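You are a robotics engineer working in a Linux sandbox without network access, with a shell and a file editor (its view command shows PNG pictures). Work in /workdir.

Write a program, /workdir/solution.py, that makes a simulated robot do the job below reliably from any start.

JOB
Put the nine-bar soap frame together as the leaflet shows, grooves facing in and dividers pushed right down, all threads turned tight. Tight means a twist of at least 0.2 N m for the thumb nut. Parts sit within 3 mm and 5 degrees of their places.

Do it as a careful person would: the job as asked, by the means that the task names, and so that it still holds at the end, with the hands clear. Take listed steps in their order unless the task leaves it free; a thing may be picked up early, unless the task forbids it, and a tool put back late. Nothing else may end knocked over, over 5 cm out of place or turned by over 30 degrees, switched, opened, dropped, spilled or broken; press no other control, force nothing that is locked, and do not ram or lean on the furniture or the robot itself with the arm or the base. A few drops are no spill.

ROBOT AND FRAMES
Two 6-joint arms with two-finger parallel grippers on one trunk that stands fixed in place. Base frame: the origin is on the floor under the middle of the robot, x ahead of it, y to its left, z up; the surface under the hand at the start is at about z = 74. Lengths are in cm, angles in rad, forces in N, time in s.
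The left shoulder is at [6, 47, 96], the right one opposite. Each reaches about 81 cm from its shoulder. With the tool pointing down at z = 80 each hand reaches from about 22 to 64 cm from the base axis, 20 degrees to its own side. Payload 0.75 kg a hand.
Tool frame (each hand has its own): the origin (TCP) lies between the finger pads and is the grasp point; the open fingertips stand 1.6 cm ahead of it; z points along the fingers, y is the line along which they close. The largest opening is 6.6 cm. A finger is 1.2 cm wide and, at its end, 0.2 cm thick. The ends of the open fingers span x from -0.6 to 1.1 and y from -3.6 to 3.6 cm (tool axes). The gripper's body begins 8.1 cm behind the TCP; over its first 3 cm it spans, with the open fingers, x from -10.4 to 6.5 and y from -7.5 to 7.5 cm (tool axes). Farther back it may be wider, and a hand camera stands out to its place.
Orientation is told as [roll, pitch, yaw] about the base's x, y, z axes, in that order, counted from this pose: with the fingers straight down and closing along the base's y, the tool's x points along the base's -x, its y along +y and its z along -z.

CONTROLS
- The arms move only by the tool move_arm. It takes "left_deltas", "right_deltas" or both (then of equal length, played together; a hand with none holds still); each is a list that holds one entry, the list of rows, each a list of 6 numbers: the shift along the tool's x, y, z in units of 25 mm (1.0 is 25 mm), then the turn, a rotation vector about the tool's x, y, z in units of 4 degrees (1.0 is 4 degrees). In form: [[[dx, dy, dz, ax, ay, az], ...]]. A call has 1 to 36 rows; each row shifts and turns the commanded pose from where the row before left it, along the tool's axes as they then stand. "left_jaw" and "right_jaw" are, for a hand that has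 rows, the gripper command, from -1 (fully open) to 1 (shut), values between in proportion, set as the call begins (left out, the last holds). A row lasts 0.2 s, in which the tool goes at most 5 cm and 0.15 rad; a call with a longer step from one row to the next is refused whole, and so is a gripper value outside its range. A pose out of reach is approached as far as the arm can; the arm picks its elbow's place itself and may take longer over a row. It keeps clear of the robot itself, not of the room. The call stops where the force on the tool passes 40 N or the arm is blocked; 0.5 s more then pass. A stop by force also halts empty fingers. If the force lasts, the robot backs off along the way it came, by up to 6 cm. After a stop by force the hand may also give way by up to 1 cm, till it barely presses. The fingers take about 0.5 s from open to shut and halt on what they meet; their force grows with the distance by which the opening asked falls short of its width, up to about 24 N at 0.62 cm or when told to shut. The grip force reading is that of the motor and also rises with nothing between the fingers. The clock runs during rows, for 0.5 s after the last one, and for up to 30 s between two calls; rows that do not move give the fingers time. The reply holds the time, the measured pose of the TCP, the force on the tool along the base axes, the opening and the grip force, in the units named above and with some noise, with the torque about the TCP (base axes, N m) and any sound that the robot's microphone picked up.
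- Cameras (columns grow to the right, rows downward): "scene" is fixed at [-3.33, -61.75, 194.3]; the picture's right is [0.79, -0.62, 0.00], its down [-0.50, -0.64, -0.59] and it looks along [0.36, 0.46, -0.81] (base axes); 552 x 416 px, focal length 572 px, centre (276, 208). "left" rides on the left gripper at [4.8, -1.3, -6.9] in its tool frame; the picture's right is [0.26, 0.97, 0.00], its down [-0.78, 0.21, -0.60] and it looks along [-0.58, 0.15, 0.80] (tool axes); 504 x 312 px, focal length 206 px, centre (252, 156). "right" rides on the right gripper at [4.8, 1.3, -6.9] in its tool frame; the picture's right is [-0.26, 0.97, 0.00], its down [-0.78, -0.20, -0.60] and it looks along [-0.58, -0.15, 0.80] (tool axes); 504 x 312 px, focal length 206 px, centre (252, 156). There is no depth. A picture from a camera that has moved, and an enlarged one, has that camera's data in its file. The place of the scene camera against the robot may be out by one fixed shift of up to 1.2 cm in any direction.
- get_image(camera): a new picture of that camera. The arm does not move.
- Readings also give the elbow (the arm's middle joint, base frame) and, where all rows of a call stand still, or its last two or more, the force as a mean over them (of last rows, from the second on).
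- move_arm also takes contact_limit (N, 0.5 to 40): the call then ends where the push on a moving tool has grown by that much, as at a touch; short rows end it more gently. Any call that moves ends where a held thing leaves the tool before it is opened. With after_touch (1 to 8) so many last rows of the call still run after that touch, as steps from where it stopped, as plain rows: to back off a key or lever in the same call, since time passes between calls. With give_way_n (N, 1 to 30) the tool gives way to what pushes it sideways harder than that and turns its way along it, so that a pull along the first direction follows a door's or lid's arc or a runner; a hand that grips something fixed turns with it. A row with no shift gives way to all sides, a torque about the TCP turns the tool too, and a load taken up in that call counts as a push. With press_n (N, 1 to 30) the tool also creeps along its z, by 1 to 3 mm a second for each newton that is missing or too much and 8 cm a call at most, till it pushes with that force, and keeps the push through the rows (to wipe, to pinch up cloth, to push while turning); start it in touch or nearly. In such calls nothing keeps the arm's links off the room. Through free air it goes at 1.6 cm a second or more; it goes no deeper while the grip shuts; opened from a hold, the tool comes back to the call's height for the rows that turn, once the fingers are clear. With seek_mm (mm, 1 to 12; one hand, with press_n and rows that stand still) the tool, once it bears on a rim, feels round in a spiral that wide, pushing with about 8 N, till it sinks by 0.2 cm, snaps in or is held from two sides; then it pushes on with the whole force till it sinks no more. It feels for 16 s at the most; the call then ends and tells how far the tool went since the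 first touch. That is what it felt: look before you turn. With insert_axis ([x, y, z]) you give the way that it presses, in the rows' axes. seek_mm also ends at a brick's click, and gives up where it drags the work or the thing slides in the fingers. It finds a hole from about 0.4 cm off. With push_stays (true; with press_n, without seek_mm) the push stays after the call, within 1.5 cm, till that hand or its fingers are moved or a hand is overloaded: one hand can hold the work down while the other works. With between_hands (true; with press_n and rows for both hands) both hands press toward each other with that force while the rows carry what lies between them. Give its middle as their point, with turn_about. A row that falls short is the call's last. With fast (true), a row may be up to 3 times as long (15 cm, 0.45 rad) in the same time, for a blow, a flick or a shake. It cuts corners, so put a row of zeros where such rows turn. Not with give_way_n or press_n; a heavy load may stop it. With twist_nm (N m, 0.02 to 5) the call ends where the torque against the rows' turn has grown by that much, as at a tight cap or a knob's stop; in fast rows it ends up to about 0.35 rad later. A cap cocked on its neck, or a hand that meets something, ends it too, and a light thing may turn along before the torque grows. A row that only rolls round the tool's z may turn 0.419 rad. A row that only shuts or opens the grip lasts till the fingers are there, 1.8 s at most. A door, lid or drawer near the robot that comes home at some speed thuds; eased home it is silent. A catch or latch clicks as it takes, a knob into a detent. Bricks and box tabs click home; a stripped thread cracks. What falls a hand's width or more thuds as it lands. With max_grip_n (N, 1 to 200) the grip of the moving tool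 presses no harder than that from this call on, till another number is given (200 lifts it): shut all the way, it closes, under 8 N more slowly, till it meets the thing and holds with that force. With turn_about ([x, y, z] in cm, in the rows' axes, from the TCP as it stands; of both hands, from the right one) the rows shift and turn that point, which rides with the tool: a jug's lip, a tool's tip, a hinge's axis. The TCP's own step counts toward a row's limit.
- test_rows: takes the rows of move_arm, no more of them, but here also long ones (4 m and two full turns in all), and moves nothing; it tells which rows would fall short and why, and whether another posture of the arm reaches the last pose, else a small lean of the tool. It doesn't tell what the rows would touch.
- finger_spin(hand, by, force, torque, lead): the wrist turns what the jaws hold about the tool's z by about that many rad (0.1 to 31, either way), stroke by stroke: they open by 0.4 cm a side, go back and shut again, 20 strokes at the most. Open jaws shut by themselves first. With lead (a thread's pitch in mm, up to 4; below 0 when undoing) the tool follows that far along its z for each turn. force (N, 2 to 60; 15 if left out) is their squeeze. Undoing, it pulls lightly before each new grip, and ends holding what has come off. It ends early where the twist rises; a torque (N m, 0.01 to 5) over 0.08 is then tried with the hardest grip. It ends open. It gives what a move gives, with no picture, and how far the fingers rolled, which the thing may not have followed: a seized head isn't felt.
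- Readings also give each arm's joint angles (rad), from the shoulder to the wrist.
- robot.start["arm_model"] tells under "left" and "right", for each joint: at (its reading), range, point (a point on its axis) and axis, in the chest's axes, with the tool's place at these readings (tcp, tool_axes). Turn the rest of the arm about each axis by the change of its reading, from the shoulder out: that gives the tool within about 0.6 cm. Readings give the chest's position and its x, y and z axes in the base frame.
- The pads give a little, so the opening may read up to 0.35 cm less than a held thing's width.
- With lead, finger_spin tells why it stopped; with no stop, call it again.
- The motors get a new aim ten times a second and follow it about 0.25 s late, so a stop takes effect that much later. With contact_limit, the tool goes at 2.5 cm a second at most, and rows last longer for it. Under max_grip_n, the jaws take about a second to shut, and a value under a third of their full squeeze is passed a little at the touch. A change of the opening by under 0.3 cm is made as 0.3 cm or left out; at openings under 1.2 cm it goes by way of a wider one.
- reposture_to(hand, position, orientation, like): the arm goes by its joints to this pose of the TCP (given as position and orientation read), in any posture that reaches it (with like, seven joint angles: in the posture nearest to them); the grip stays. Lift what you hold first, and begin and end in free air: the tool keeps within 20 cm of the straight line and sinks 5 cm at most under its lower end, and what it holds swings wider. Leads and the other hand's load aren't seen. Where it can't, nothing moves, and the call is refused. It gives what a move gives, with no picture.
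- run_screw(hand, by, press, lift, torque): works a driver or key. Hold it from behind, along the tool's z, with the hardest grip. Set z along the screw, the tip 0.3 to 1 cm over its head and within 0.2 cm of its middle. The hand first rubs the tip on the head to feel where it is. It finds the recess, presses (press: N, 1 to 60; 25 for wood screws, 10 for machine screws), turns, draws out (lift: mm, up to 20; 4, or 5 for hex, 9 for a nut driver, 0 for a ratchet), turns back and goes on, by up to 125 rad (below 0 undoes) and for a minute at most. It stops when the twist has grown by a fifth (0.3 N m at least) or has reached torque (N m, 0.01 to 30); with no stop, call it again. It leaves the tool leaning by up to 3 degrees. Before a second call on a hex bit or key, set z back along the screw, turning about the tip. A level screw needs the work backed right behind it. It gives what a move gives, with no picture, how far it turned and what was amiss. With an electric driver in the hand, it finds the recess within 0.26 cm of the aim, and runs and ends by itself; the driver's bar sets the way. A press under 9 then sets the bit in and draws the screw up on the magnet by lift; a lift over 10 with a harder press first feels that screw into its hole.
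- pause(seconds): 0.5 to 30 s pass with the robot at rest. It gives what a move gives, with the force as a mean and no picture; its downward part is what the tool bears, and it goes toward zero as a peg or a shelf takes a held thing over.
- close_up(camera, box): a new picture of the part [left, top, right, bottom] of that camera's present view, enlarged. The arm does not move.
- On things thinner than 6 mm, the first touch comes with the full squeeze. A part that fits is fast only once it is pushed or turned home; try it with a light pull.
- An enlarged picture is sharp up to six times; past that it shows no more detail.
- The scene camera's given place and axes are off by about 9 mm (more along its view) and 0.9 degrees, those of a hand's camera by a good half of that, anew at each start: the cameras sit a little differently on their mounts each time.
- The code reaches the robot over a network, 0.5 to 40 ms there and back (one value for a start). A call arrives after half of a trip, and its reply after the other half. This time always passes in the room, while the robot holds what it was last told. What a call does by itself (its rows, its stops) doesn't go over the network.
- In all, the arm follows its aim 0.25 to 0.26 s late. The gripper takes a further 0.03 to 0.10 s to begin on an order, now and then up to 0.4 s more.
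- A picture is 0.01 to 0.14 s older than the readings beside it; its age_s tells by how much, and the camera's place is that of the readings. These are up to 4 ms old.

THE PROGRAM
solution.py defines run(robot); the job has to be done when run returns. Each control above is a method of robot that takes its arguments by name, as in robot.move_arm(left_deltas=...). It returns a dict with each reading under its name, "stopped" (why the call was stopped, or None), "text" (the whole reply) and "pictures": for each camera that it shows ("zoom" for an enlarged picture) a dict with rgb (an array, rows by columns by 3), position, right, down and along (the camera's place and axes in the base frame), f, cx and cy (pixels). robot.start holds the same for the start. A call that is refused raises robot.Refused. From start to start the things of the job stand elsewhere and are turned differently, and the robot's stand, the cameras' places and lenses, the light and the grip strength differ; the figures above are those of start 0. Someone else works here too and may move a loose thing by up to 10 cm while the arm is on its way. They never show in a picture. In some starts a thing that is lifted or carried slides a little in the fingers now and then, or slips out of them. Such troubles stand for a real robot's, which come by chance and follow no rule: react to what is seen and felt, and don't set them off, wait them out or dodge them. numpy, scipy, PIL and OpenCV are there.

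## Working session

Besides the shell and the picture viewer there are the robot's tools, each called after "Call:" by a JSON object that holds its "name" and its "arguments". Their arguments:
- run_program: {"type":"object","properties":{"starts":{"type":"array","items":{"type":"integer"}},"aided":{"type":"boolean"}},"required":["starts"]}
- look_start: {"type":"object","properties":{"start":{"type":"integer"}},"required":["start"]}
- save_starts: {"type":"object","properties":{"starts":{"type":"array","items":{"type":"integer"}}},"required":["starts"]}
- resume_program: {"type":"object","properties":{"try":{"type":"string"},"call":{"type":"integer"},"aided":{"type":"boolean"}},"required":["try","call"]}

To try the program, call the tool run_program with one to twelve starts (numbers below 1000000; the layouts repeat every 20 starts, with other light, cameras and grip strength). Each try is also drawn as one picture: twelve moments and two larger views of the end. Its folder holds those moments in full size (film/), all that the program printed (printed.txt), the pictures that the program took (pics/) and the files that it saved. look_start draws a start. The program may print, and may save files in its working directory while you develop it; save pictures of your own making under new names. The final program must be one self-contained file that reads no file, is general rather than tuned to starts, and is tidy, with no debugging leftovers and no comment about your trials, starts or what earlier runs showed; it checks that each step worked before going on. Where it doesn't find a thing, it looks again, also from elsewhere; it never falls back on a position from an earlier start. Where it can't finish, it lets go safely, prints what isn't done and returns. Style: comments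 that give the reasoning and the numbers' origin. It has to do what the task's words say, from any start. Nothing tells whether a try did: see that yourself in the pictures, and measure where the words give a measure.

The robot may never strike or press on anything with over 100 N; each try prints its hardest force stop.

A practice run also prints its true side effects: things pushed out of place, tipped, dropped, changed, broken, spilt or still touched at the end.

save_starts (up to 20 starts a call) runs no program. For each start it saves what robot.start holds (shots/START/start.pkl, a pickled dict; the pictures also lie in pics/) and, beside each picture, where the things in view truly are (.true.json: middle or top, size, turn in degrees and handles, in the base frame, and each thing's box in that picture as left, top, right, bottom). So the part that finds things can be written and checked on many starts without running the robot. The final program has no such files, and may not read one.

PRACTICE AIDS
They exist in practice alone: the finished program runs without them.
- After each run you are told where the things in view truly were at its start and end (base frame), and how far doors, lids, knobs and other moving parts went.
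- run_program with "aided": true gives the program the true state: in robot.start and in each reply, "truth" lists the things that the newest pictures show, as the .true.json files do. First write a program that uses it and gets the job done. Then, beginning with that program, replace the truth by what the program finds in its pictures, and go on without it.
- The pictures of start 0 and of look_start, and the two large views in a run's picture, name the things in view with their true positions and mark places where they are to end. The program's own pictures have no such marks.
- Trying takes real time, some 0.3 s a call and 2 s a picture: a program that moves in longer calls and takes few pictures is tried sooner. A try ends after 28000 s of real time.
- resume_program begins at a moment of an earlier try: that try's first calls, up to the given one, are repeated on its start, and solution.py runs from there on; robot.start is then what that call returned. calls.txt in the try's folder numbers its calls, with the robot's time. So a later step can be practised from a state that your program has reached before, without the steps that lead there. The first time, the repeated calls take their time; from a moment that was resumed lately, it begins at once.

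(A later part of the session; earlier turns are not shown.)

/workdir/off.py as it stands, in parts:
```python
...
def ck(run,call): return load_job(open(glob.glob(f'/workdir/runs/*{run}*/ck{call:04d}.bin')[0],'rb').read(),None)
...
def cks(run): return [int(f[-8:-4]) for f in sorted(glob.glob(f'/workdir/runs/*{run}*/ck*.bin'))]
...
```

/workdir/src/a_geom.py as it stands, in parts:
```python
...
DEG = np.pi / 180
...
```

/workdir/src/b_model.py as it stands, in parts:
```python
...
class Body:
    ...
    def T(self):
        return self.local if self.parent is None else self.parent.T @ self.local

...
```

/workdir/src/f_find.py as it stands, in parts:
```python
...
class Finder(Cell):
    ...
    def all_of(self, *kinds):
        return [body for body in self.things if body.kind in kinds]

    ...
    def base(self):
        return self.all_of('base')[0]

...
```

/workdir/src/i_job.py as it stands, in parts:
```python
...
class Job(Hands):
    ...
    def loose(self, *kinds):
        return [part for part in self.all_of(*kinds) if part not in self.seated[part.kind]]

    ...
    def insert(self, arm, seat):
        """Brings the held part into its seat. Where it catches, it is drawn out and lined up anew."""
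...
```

```bash
cd /workdir && cat > /tmp/p.py <<'E'
import sys; sys.path.insert(0,'/workdir')
from off import *
print(cks('037_start224'))
for c in cks('037_start224'):
    j=ck('037_start224',c)
    L=j.arms[0]
    print(c,'off',np.round(L.linkage.offsets/DEG,2),'mount',np.round(L.mount.at,2),'tool',np.round(L.tool.local[:3,3],2),'base',np.round(j.base.at,2),[ (np.round(b.middle,2).tolist(), round(float(b.T[2,2]),2)) for b in j.loose('bar')],[np.round(b.at,2).tolist() for b in j.all_of('long rack')])
E
OPENBLAS_NUM_THREADS=1 python3 - < /tmp/p.py; cat src/c_vision.py | sed -n 1,140p
```

```text
[20, 62, 82, 118, 151, 190, 219, 300, 338, 372, 478, 494, 520, 553, 585, 665]
20 off [-1.44 -0.02  0.16  2.02 -2.21  0.46] mount [ 5.91 46.87 96.48] tool [ 0.21 -0.27 -0.31] base [46.69  2.75 73.99] [([38.13, 30.05, 76.21], 1.0), ([29.68, 34.62, 74.99], 0.91)] [[44.38, 29.9, 74.0]]
62 off [-1.36 -0.03  0.13  2.04 -2.24  0.45] mount [ 5.89 46.87 96.43] tool [ 0.18 -0.26 -0.3 ] base [46.67  2.78 73.99] [([38.11, 30.06, 76.2], 1.0), ([29.66, 34.64, 75.01], 0.89)] [[44.34, 29.91, 74.0]]
82 off [-1.31 -0.05  0.11  1.99 -2.2   0.45] mount [ 5.92 46.87 96.42] tool [ 0.19 -0.29 -0.32] base [35.56  1.69 74.  ] [([38.12, 30.06, 76.22], 1.0), ([29.67, 34.63, 75.02], 0.89)] [[44.35, 29.9, 74.0]]
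118 off [-1.32 -0.11  0.1   1.92 -2.15  0.36] mount [ 5.93 46.88 96.42] tool [ 0.21 -0.29 -0.32] base [35.55  1.71 73.99] [([38.13, 30.07, 76.22], 1.0), ([29.68, 34.64, 75.02], 0.89)] [[44.36, 29.9, 74.01]]
151 off [-1.34 -0.08  0.08  1.95 -2.11  0.34] mount [ 5.92 46.87 96.41] tool [ 0.2  -0.29 -0.34] base [35.57  1.54 74.  ] [([38.14, 30.07, 76.21], 1.0), ([29.69, 34.64, 75.02], 0.89)] [[44.37, 29.9, 74.0]]
190 off [-1.34  0.01  0.01  1.93 -2.09  0.31] mount [ 5.91 46.88 96.35] tool [ 0.21 -0.3  -0.39] base [35.55  1.54 74.  ] [([38.14, 30.07, 76.21], 1.0), ([29.7, 34.64, 75.02], 0.89)] [[44.38, 29.9, 74.0]]
219 off [-1.35  0.    0.01  1.93 -2.08  0.19] mount [ 5.89 46.89 96.33] tool [ 0.2  -0.31 -0.39] base [35.55  1.52 74.  ] [([38.15, 30.08, 76.2], 1.0), ([29.7, 34.65, 75.0], 0.89)] [[44.38, 29.9, 74.0]]
300 off [-1.32 -0.19  0.37  1.88 -2.21  0.21] mount [ 5.76 46.92 96.36] tool [ 0.19 -0.32 -0.32] base [35.34  1.62 74.  ] [([38.13, 30.09, 76.21], 1.0), ([29.56, 34.47, 74.63], 1.0)] [[44.36, 29.93, 74.0]]
338 off [-1.27  0.11  0.12  2.02 -2.18  0.29] mount [ 5.75 46.89 96.3 ] tool [ 0.18 -0.28 -0.4 ] base [35.59  1.53 74.  ] [([38.12, 30.11, 76.22], 1.0), ([29.59, 34.53, 74.63], 1.0)] [[44.35, 29.95, 74.0]]
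372 off [-1.21  0.12 -0.07  1.9  -2.    0.26] mount [ 5.75 46.88 96.31] tool [ 0.17 -0.28 -0.4 ] base [35.55  1.55 74.  ] [([38.12, 30.11, 76.22], 1.0), ([29.59, 34.53, 74.63], 1.0)] [[44.35, 29.95, 74.0]]
478 off [-1.15  0.01  0.11  1.92 -2.09  0.48] mount [ 5.81 46.77 96.26] tool [ 0.2  -0.27 -0.46] base [35.59  1.48 74.  ] [([38.11, 30.09, 76.21], 1.0), ([29.6, 34.53, 74.64], 1.0)] [[44.34, 29.92, 74.0]]
494 off [-1.17  0.02  0.1   1.92 -2.09  0.48] mount [ 5.82 46.78 96.25] tool [ 0.19 -0.27 -0.46] base [35.56  1.46 74.  ] [([38.11, 30.09, 76.21], 1.0), ([29.6, 34.53, 74.64], 1.0)] [[44.34, 29.92, 74.0]]
520 off [-1.18 -0.    0.1   1.92 -2.08  0.41] mount [ 5.83 46.78 96.25] tool [ 0.2  -0.27 -0.47] base [35.57  1.56 74.  ] [([38.11, 30.09, 76.21], 1.0), ([29.59, 34.53, 74.64], 1.0)] [[44.34, 29.92, 74.01]]
553 off [-1.17 -0.    0.09  1.92 -2.07  0.36] mount [ 5.82 46.78 96.24] tool [ 0.2  -0.27 -0.48] base [35.55  1.51 74.  ] [([38.11, 30.1, 76.21], 1.0), ([29.6, 34.53, 74.64], 1.0)] [[44.34, 29.92, 74.0]]
585 off [-1.16 -0.01  0.09  1.92 -2.07  0.35] mount [ 5.82 46.78 96.24] tool [ 0.19 -0.27 -0.48] base [35.58  1.49 74.  ] [([38.11, 30.1, 76.21], 1.0), ([29.59, 34.53, 74.64], 1.0)] [[44.34, 29.92, 74.0]]
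665 off [-1.32 -0.24  0.4   1.72 -1.9   0.18] mount [ 5.76 46.78 96.26] tool [ 0.22 -0.24 -0.48] base [35.21  1.51 74.  ] [([28.92, 34.59, 74.68], 1.0)] [[44.34, 29.92, 74.0]]


# ---------------------------------------------------------------------------------------------
# Seeing: the models' edges are drawn into each picture and pulled onto the picture's edges
# ---------------------------------------------------------------------------------------------

# Look of each material on a level face, as the cameras show it: log brightness, log red/green, log blue/green.
LOOKS = np.array([
    (5.20, 0.08, -0.18),    # table
    (5.45, 0.00, 0.00),     # white
    (4.65, 0.27, -0.28),    # brown
    (5.00, 0.15, -0.47),    # yellow
    (4.90, 0.16, -0.29),    # rack
    (5.00, -0.27, 0.19),    # blue
    (5.05, 0.55, 0.14),     # pink
    (4.30, 0.19, -0.55),    # groove
    (4.30, -0.02, 0.03),    # black
    (4.90, 0.00, 0.00),     # steel
    (3.40, 0.20, -0.20),    # hole
    (3.70, 0.02, -0.02),    # finger
    (4.30, 0.04, -0.08),    # void: the floor and the robot's platform, of any brightness
    (3.70, 0.00, 0.00)])    # hidden
UPRIGHT_SHADE = np.array([-0.55, 0.06, -0.12])      # an upright face is darker, and tinged by the table
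LOOK_SPREAD = np.array([0.35, 0.06, 0.08])          # how much a look varies with the light
FITTING = 0.55      # of the marks of a thing that is there, 0.75 to 0.95 lie on an edge; by chance, under 0.4
GAMMA = 2.0     # of the cameras, near enough


def look_of(rgb):
    """Brightness and hue as logarithms, so that exposure and cast drop out of any difference."""
    logs = np.log(rgb + 8.0)
    return np.stack([np.log(rgb.mean(-1) + 8.0), logs[..., 0] - logs[..., 1], logs[..., 2] - logs[..., 1]], -1)


def sample(image, points):
    points = points.astype(np.float32)
    return cv2.remap(image, points[..., 0], points[..., 1], cv2.INTER_LINEAR, borderMode=cv2.BORDER_REPLICATE)


@contextlib.contextmanager
def posed(stance):
    """For a while, the arms' models stand as they did for an earlier picture, or as they are planned to."""
    now = [(arm, arm.q, arm.width) for arm, _, _ in stance]
    for arm, q, width in stance:
        arm.stand(q, width)
    try:
        yield
    finally:
        for arm, q, width in now:
            arm.stand(q, width)


def in_turn(views):
    """Goes through pictures, or their marks, with the arms' models standing as they did for each."""
    for view in views:
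        with posed(view.stance):
            yield view


class View:
    """One picture, plain or enlarged, and the camera (x right, y down, z along) that took it."""

    def __init__(self, picture, camera, stance=()):
        self.camera, self.stance = camera, stance
        self.rgb = np.asarray(picture['rgb'], np.float32)
        self.f = picture['f']
        self.centre = np.array([picture['cx'], picture['cy']]) - 0.5
        self.size = np.array(self.rgb.shape[1::-1])
        self.blurred = {}

    def looks(self, blur):
        sigma = round(1.2 * blur) / 2
        if sigma not in self.blurred:
            self.blurred[sigma] = look_of(cv2.GaussianBlur(self.rgb, (0, 0), sigma))
        return self.blurred[sigma]

    def halved(self):
        half = copy.copy(self)
        half.size, half.f, half.centre = self.size // 2, self.f / 2, (self.centre - 0.5) / 2
        even = self.rgb[:2 * half.size[1], :2 * half.size[0]]
        half.rgb = cv2.resize(even, tuple(half.size), interpolation=cv2.INTER_AREA)
        return half

    def pixels(self, in_camera):
        return self.f * in_camera[..., :2] / np.maximum(in_camera[..., 2:], 1e-3) + self.centre

    def project(self, points):
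        return self.pixels(apply(inverse(self.camera.T), points))

    def rays(self, pixels):
        flat_part = (np.asarray(pixels, float) - self.centre) / self.f
        return np.concatenate([flat_part, np.ones_like(flat_part[..., :1])], -1)

    def on_level(self, pixels, z):
        T = self.camera.T
        rays = self.rays(pixels) @ T[:3, :3].T
        return T[:3, 3] + rays * ((z - T[2, 3]) / np.minimum(rays[..., 2:], -1e-3))

    def inside(self, pixels, margin=0):
        return np.all((pixels >= margin) & (pixels <= self.size - 1 - margin), axis=-1)

    def cast(self, pixels, bodies):
        """Depth, material and face normal (camera axes) of what the models show at these pixels."""
        to_camera = inverse(self.camera.T)
        rays = self.rays(pixels)
        up = to_camera[:3, 2]
        depth = (TABLE_Z - self.camera.at[2]) / np.minimum(rays @ up, -1e-3)
        tint, normal = np.full(len(rays), TABLE), np.tile(up, (len(rays), 1))
        low, high = pixels.min(0), pixels.max(0)
        for body in bodies:
            T = to_camera @ body.T
            for solid in body.shape.solids:
                corners = apply(T, solid.corners)
                if corners[:, 2].max() < 0.5:
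                    continue
                near = np.arange(len(rays))
                if corners[:, 2].min() > 0.5:
                    drawn = self.pixels(corners)
                    a, b = drawn.min(0), drawn.max(0)
                    if (a > high).any() or (b < low).any():
                        continue
                    near = np.flatnonzero((pixels[:, 0] >= a[0]) & (pixels[:, 0] <= b[0])
                                          & (pixels[:, 1] >= a[1]) & (pixels[:, 1] <= b[1]))
                normals = solid.normals @ T[:3, :3].T
                slope = rays[near] @ normals.T
                t = (solid.offsets + normals @ T[:3, 3]) / np.where(np.abs(slope) < 1e-9, 1e-9, slope)
                entries = np.where(slope < 0, t, -1e9)
                entry, leave = entries.max(1, initial=-1e9), np.where(slope >= 0, t, 1e9).min(1, initial=1e9)
                hit = (entry < leave) & (entry > 0.5) & (entry < depth[near])
                if hit.any():
                    depth[near[hit]], tint[near[hit]] = entry[hit], solid.tint
                    normal[near[hit]] = normals[entries[hit].argmax(1)]
        return depth, tint, normal


class Marks:
    """Points on the visible edges of some bodies in one view, with the contrast expected there."""

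    def __init__(self, view, bodies, scene, spacing=6.0):
        self.view, self.stance, self.bodies = view, view.stance, list(bodies)
```

```bash
cd /workdir && sed -n 140,451p src/c_vision.py
```

```text
        self.view, self.stance, self.bodies = view, view.stance, list(bodies)
        to_camera = inverse(view.camera.T)
        found = [self.spread(k, to_camera @ body.T, spacing) for k, body in enumerate(self.bodies)]
        self.owner, self.local, self.points, along, self.edge = (np.concatenate(column) for column in zip(*found))
        self.count = len(self.owner)
        if not self.count:
            return
        pixels = view.pixels(self.points)
        tangent = view.pixels(self.points + 0.01 * along) - pixels
        tangent /= norm(tangent, axis=1, keepdims=True) + 1e-12
        self.normal = tangent[:, ::-1] * (1, -1)
        # Rays just beside a point tell whether it is seen; rays farther out, what lies either side.
        beside = pixels + np.array([-0.05, 0.05, -1.8, 1.8])[:, None, None] * self.normal
        depth, tint, face = (a.reshape(4, self.count, *a.shape[1:]) for a in view.cast(beside.reshape(-1, 2), scene))
        gap = depth[:2] - self.points[:, 2]
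        seen = (gap.min(0) > -0.08) & (np.abs(gap).min(0) < 0.08)
        bent = np.sum(face[0] * face[1], axis=1) < 0.8
        real = (tint[0] != tint[1]) | bent | (np.abs(gap).max(0) > 0.25)
        clean = (tint[0] == tint[2]) & (tint[1] == tint[3]) & (tint != HIDDEN).all(0)
        clean &= (np.sum(face[:2] * face[2:], axis=2) > 0.8).all(0) | (tint[0] != tint[1])
        upright = (1 - np.clip(face[2:] @ to_camera[:3, 2], 0, 1)) * (tint[2:] < STEEL)
        looks = LOOKS[tint[2:]] + UPRIGHT_SHADE * upright[..., None]
        self.contrast, self.crease = looks[1] - looks[0], tint[2] == tint[3]
        # Where an upright face meets something else, each tinges the other, and the step in hue is smaller.
        self.contrast[:, 1:] *= 1 - 0.3 * upright.max(0)[:, None] * ~self.crease[:, None]
        # The hue of something nearly black tells little.
        dark = np.clip(np.exp(4.9 - looks[..., :1].min(0)), 1.0, 3.5)
        self.spreads = LOOK_SPREAD * dark ** (0.2, 1.0, 1.0)
        self.spreads[(tint[2:] == VOID).any(0), 0] *= 3
        # A face that is seen at less than 15 degrees mirrors its surroundings, and its edges show only half the time.
        grazing = np.abs(np.sum(face[2:] * self.points, axis=2)).min(0) / norm(self.points, axis=1)
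        self.plain = np.interp(grazing, (0.2, 0.35), (0.3, 1.0))
        keep = seen & real & clean & (norm(self.contrast / self.spreads, axis=1) > 0.9)
        for name in ('owner', 'local', 'points', 'normal', 'contrast', 'spreads', 'crease', 'plain', 'edge'):
            setattr(self, name, getattr(self, name)[keep])
        self.count = int(keep.sum())

    def spread(self, index, T, spacing):
        view, solids = self.view, self.bodies[index].shape.solids
        ends = np.concatenate([solid.corners[solid.edges] for solid in solids])
        in_camera = apply(T, ends)
        depth = np.maximum(in_camera[..., 2].mean(1), 3.0)
        length = norm(ends[:, 1] - ends[:, 0], axis=1) * view.f / depth
        counts = np.where(length > 1.0, np.clip(np.round(length / spacing), 1, 300), 0).astype(int)
        edge = np.repeat(np.arange(len(ends)), counts)
        part = ((np.arange(len(edge)) - np.repeat(np.cumsum(counts) - counts, counts) + 0.5) / counts[edge])[:, None]
        local = ends[edge, 0] * (1 - part) + ends[edge, 1] * part
        points = apply(T, local)
        ok = (points[:, 2] > 1.5) & view.inside(view.pixels(points), 4)
        # The fingers' model is true only as their own hand's camera sees them.
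        ok &= solids[0].tint != FINGER or self.bodies[index].parent is view.camera.parent
        along = (in_camera[:, 1] - in_camera[:, 0])[edge[ok]]
        return np.full(ok.sum(), index), local[ok], points[ok], along, edge[ok] + 1000 * index

    def world(self):
        points = np.empty_like(self.local)
        for k, body in enumerate(self.bodies):
            points[self.owner == k] = apply(body.T, self.local[self.owner == k])
        return points

    def likeness(self, contrast):
        """0 to 1: how well a measured contrast agrees with the expected one, in kind and in size."""
        expected, measured = (self.contrast / self.spreads)[:, None], contrast / self.spreads[:, None]
        share = np.sum(measured * expected, -1) / np.sum(expected ** 2, -1)
        # Shade may deepen a step in brightness, and blur may wash out half of a step in hue.
        light = np.maximum(np.abs(measured[..., 0] - 1.3 * expected[..., 0]) - 0.6 * np.abs(expected[..., 0]), 0)
        hue, own = measured[..., 1:], expected[..., 1:]
        depth = np.clip(np.sum(hue * own, -1) / (np.sum(own ** 2, -1) + 1e-6), 0.5, 1.4)
        miss = light ** 2 + np.sum((hue - depth[..., None] * own) ** 2, -1) / (1 + 0.03 * np.sum(own ** 2, -1))
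        return np.clip(share / 0.4, 0, 1) / (1 + (miss / 3.0) ** 2)

    def search(self, reach):
        """Look across each mark, reach pixels either way, for the few edges that could be its own."""
        self.origin = self.view.project(self.world())
        limit = np.broadcast_to(reach, self.count)[:, None] + 0.5
        steps = np.arange(-int(limit.max()) - 3, int(limit.max()) + 4)
        line = self.origin[:, None] + steps[None, :, None] * self.normal[:, None]
        tangent = (self.normal[:, ::-1] * (-1, 1))[:, None]
        colours = sum(sample(self.view.rgb, line + k * tangent) for k in (-1.3, 0, 1.3)) / 3
        # The lens blurs the light itself, so an edge lies midway only with the gamma taken out.
        light = 255 * (colours / 255) ** GAMMA
        slope = norm(light[:, 2:] - light[:, :-2], axis=2)
        before, here, after = slope[:, :-2], slope[:, 1:-1], slope[:, 2:]
        looks = look_of(colours)
        # Where the picture is nearly black on both sides, a missing edge says little as well.
        self.weight = self.plain * np.clip(colours[:, np.abs(steps) <= 3].mean(-1).max(1) / 60, 0.3, 1)
        contrast = looks[:, 4:] - looks[:, :-4]
        merit = self.likeness(contrast)
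        # Light from the white base can make an upright face brighter than the top.
        merit = np.maximum(merit, 0.5 * self.crease[:, None] * self.likeness(-contrast))
        merit *= (here >= before) & (here > after) & self.view.inside(line[:, 2:-2], 2) & (np.abs(steps[2:-2]) <= limit)
        # A shadow's border is soft: it spreads its change over more pixels than a real edge.
        sharp = here / (norm(light[:, 4:] - light[:, :-4], axis=2) + 2.0)
        merit *= np.clip((sharp - 0.3) / 0.3, 0, 1)
        place = steps[2:-2] + 0.5 * (before - after) / np.minimum(before - 2 * here + after, -1e-6)
        best = np.argsort(-merit, axis=1)[:, :4]
        self.places, self.merits = np.take_along_axis(place, best, 1), np.take_along_axis(merit, best, 1)

    def misses(self, width):
        """Distance from each mark to its most likely edge, and the trust in that pairing."""
        now = np.sum((self.view.project(self.world()) - self.origin) * self.normal, axis=1)
        miss = self.places - now[:, None]
        trust = self.merits / (1 + (miss / np.reshape(width, (-1, 1))) ** 2) ** 2
        best = trust.argmax(1)[:, None]
        miss, top = np.take_along_axis(miss, best, 1)[:, 0], np.take_along_axis(trust, best, 1)[:, 0]
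        return miss, top * top / (trust.sum(1) + 1e-9)

    def errors(self):
        """Error in pixels shared by the marks of one edge: 0.4 in the picture, 0.2 mm in the model."""
        return np.hypot(0.4, 0.02 * self.view.f / self.points[:, 2])

    def hits(self):
        miss, trust = self.misses(3 * self.errors())
        return (np.abs(miss) < 2.5 * self.errors()) & (trust > 0.12)

    def pulls(self):
        """How far each mark moves across its edge for a shift along each of the base frame's axes."""
        C = self.view.camera.T
        p = apply(inverse(C), self.world())
        return np.c_[self.normal, -np.sum(self.normal * p[:, :2], axis=1) / p[:, 2]] * self.view.f / p[:, 2:] @ C[:3, :3].T

    def slopes(self, free):
        """How far each mark moves across its edge for each of the numbers that place the free bodies."""
        points, across = self.world(), self.pulls()
        chains, camera_chain = [body.chain() for body in self.bodies], self.view.camera.chain()
        J = np.zeros((self.count, 6 * len(free)))
        for k, body in enumerate(free):
            sign = np.array([body in chain for chain in chains], float)[self.owner] - (body in camera_chain)
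            if sign.any():
                T = body.T
                moment = np.cross(points - T[:3, 3], across)
                J[:, 6 * k:6 * k + 6] = sign[:, None] * np.c_[across @ T[:3, :3], moment @ T[:3, :3]] @ body.twists()
        return J


class Support(collections.namedtuple('Support', 'share weakest count')):
    """The share of a thing's marks that lie on an edge, that share in its worst direction, and the number of marks."""

    @property
    def worth(self):
        return min(self.share, self.weakest + 0.15)

    @property
    def fits(self):
        return self.share >= FITTING and self.weakest >= 0.6 * FITTING


def support(marked, group):
    """How well a group of bodies fits. One that has slid along itself still fits with most marks, but not in that direction."""
    rows = [np.zeros((0, 5))]
    for marks in marked:
        own = np.isin(marks.owner, [k for k, body in enumerate(marks.bodies) if body in group])
        rows.append(np.c_[marks.hit, marks.weight, marks.pull @ group[0].T[:3, :3]][own])
    hits, weight, pulls = np.split(np.vstack(rows), (1, 2), axis=1)
    by_axis = weight * np.minimum(4 * pulls ** 2 / np.sum(pulls ** 2, axis=1, keepdims=True), 1)
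    weakest = np.min((np.sum(hits * by_axis, axis=0) + 3) / (by_axis.sum(0) + 4))
    return Support(np.sum(hits * weight) / max(weight.sum(), 1), weakest, len(hits))


def pair_up(marked, A, beam=80):
    """Decides which edge belongs to which mark, by a beam search; A holds the marks' moves per sigma.

    Each guess takes the marks in turn, pairs them with an edge or with none, and narrows its estimate.
    """
    places, merits, errors, crowd = (np.concatenate(column) for column in zip(*(
        (marks.places, marks.merits, marks.errors(), np.bincount(marks.owner)[marks.owner] * np.bincount(marks.edge)[marks.edge])
        for marks in marked)))
    chosen = np.flatnonzero(merits[:, 0] > 0.1)
    if len(chosen) < 4:
        return np.zeros(A.shape[1])
    shuffle = np.random.default_rng(0)
    chosen = chosen[np.argsort(shuffle.exponential(size=len(chosen)) * np.sqrt(crowd[chosen]))[:60 + 50 * len(marked)]]
    squares, axes = np.linalg.eigh(A[chosen].T @ A[chosen])
    sizes, axes = np.sqrt(np.abs(squares[::-1])), axes.T[::-1]
    n = int(np.clip(np.sum(sizes > 1.0), 1, 18))
    means, spreads, scores = np.zeros((1, n)), np.eye(n)[None], np.zeros(1)
    key = shuffle.integers(1, 10 ** 9, n)
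    for i, a in zip(chosen, A[chosen] @ axes[:n].T):
        gain = spreads @ a
        variance = gain @ a + (1.5 * errors[i]) ** 2 + 0.02 ** 2 * (a @ a)
        miss = places[i] - (means @ a)[:, None]
        # Odds against a chance edge (one in 30 pixels); one mark in three may show no edge at all.
        odds = 8.0 * merits[i] * np.exp(-0.5 * miss ** 2 / variance[:, None]) / np.sqrt(variance)[:, None]
        options = (scores[:, None] + np.log(np.c_[odds + 1e-9, np.full(len(means), 0.33)])).ravel()
        order = np.argsort(-options)[:3 * beam]
        parent, pick = np.divmod(order[options[order] > options.max() - 14], odds.shape[1] + 1)
        paired = (pick < odds.shape[1]) / variance[parent]
        moved = means[parent] + gain[parent] * (paired * miss[parent, np.minimum(pick, odds.shape[1] - 1)])[:, None]
        cells = np.round(moved * sizes[:n] / np.sqrt(len(chosen)) / 1.5).astype(np.int64) @ key
        keep = np.sort(np.unique(cells, return_index=True)[1])[:beam]
        parent, g = parent[keep], gain[parent[keep]]
        spreads = spreads[parent] - g[:, :, None] * g[:, None] * paired[keep, None, None]
        means, scores = moved[keep], options[order[keep]]
    return means[0] @ axes[:n]


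def doubt(shift, angle):
    """Standard deviations of a pose along and about its own axes, from cm and degrees."""
    return np.maximum(np.r_[np.broadcast_to(shift, 3), np.broadcast_to(angle, 3) * DEG], 1e-4)


class Belief:
    """A Kalman filter over the poses of all things, arms and cameras; each picture is one update."""

    def __init__(self):
        self.bodies, self.P = [], np.zeros((0, 0))

    def part(self, body):
        k = 6 * self.bodies.index(body)
        return slice(k, k + 6)

    def doubt(self, body):
        return np.sqrt(np.diag(self.P)[self.part(body)])

    def loosen(self, body, doubts, kept=1.0, frame=None):
        """Adds doubt, told in the body's axes or in another frame's; of the old doubt the share kept stays."""
        if body not in self.bodies:
            self.bodies.append(body)
            self.P = np.pad(self.P, (0, 6))
        root = np.diag(doubts)
        if frame is not None:
            T = inverse(body.T) @ frame
            R = T[:3, :3]
            root = np.block([[R, np.cross(T[:3, 3], R.T).T], [0 * R, R]]) @ root
        part = self.part(body)
        self.P[part] *= kept
        self.P[:, part] *= kept
        self.P[part, part] += root @ root.T

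    def reset(self, body, doubts, frame=None):
        self.loosen(body, doubts, 0.0, frame)

    def forget(self, body):
        part = self.part(body)
        self.P = np.delete(np.delete(self.P, part, 0), part, 1)
        self.bodies.remove(body)

    def saved(self):
        return [body.state() for body in self.bodies], self.P.copy()

    def restore(self, saved):
        self.step_from(saved[0], np.zeros(len(self.P)))
        self.P = saved[1].copy()

    def step_from(self, states, step):
        for body, state, own in zip(self.bodies, states, step.reshape(-1, 6)):
            body.restate(state, own)

    def update(self, views, bodies, scene):
        """Fits the bodies to some pictures at once. Gives the marks of each picture that shows any."""
        states, P = self.saved()
        variances, axes = np.linalg.eigh(P)
        root = axes * np.sqrt(np.maximum(variances, 1e-12))
        scales, marked, moves = {}, [], []
        for view in in_turn(views if bodies else ()):
            marks, coarse, scale = Marks(view, bodies, scene), view, 1
            reach = np.percentile(3 * norm(marks.slopes(self.bodies) @ root, axis=1), 80) if marks.count >= 6 else 0
            while reach > 36 * scale and scale < 4:
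                coarse, scale = coarse.halved(), 2 * scale
            marks = Marks(coarse, bodies, scene, 4.0) if scale > 1 else marks
            if reach and marks.count:
                moves.append(marks.slopes(self.bodies) @ root)
                marks.search(np.clip(3.3 * norm(moves[-1], axis=1) + 2, 3, 45))
                scales[view], marked = scale, marked + [marks]
        if not marked:
            return []
        sigmas = pair_up(marked, np.vstack(moves))
        self.step_from(states, root @ sigmas)
        # Then least squares, with a window round each mark that narrows from round to round.
        for rounds in (((2.0, 2.0), (1.0, 1.5)), ((2.5, 0), (2.0, 0), (2.0, 0))):
            marked = [Marks(view, bodies, scene) for view in in_turn(scales)]
            marked = [marks for marks in marked if marks.count]
            for marks in in_turn(marked):
                marks.search(np.maximum(1.5 * np.dot(rounds[0], (1, scales[marks.view])), 3 * marks.errors()))
            for window in rounds:
                H, pull = np.eye(len(P)), 0.0
                for marks in in_turn(marked):
                    width, errors = np.dot(window, (1, scales[marks.view])), marks.errors()
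                    miss, trust = marks.misses(width * np.maximum(errors, 0.5))
                    A = marks.slopes(self.bodies) @ root
                    # An edge tells two things, where its two ends are, however many marks it bears.
                    weight = trust / (0.5 ** 2 + errors ** 2 * np.maximum(np.bincount(marks.edge, trust)[marks.edge] / 2, 1))
                    H, pull = H + A.T @ (A * weight[:, None]), pull + A.T @ (weight * (miss + A @ sigmas))
                sigmas = np.linalg.solve(H, pull + 0 * sigmas)
                self.step_from(states, root @ sigmas)
        self.P = root @ np.linalg.solve(H, root.T)
        for marks in in_turn(marked):
            marks.hit, marks.pull = marks.hits(), marks.pulls()
        return marked


def step_merits(view, bodies, scene, mover, steps, blur):
    """Tries many steps of a mover that carries the bodies. Gives each step's summed merit, and the number of marks."""
    marks = Marks(view, bodies, scene, spacing=max(5.0, 2.0 * blur))
    if not marks.count:
        return np.zeros(len(steps)), 0
    looks = view.looks(blur)
    local, to_camera = apply(inverse(mover.T), marks.world()), inverse(view.camera.T) @ mover.T
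    rotations = Rotation.from_rotvec(steps[:, 3:]).as_matrix()
    across, merits = 1.3 * blur * marks.normal[:, None], []
    for k in range(0, len(steps), 1000):
        moved = local @ rotations[k:k + 1000].transpose(0, 2, 1) + steps[k:k + 1000, None, :3]
        pixels = view.pixels(apply(to_camera, moved)).transpose(1, 0, 2)
        merit = marks.likeness(sample(looks, pixels + across) - sample(looks, pixels - across))
        merits.append(np.sum(np.where(view.inside(pixels), merit, 0.4), axis=0))
    return np.concatenate(merits), marks.count


def grid(*ranges):
    """All steps of a six-axis grid; each range is (limit, pitch), or 0 for an axis that is held."""
    axes = [np.arange(-round(r[0] / r[1]), round(r[0] / r[1]) + 1) * r[1] if r else [0.0] for r in ranges]
    return np.stack(np.meshgrid(*axes, indexing='ij'), -1).reshape(-1, 6)
```

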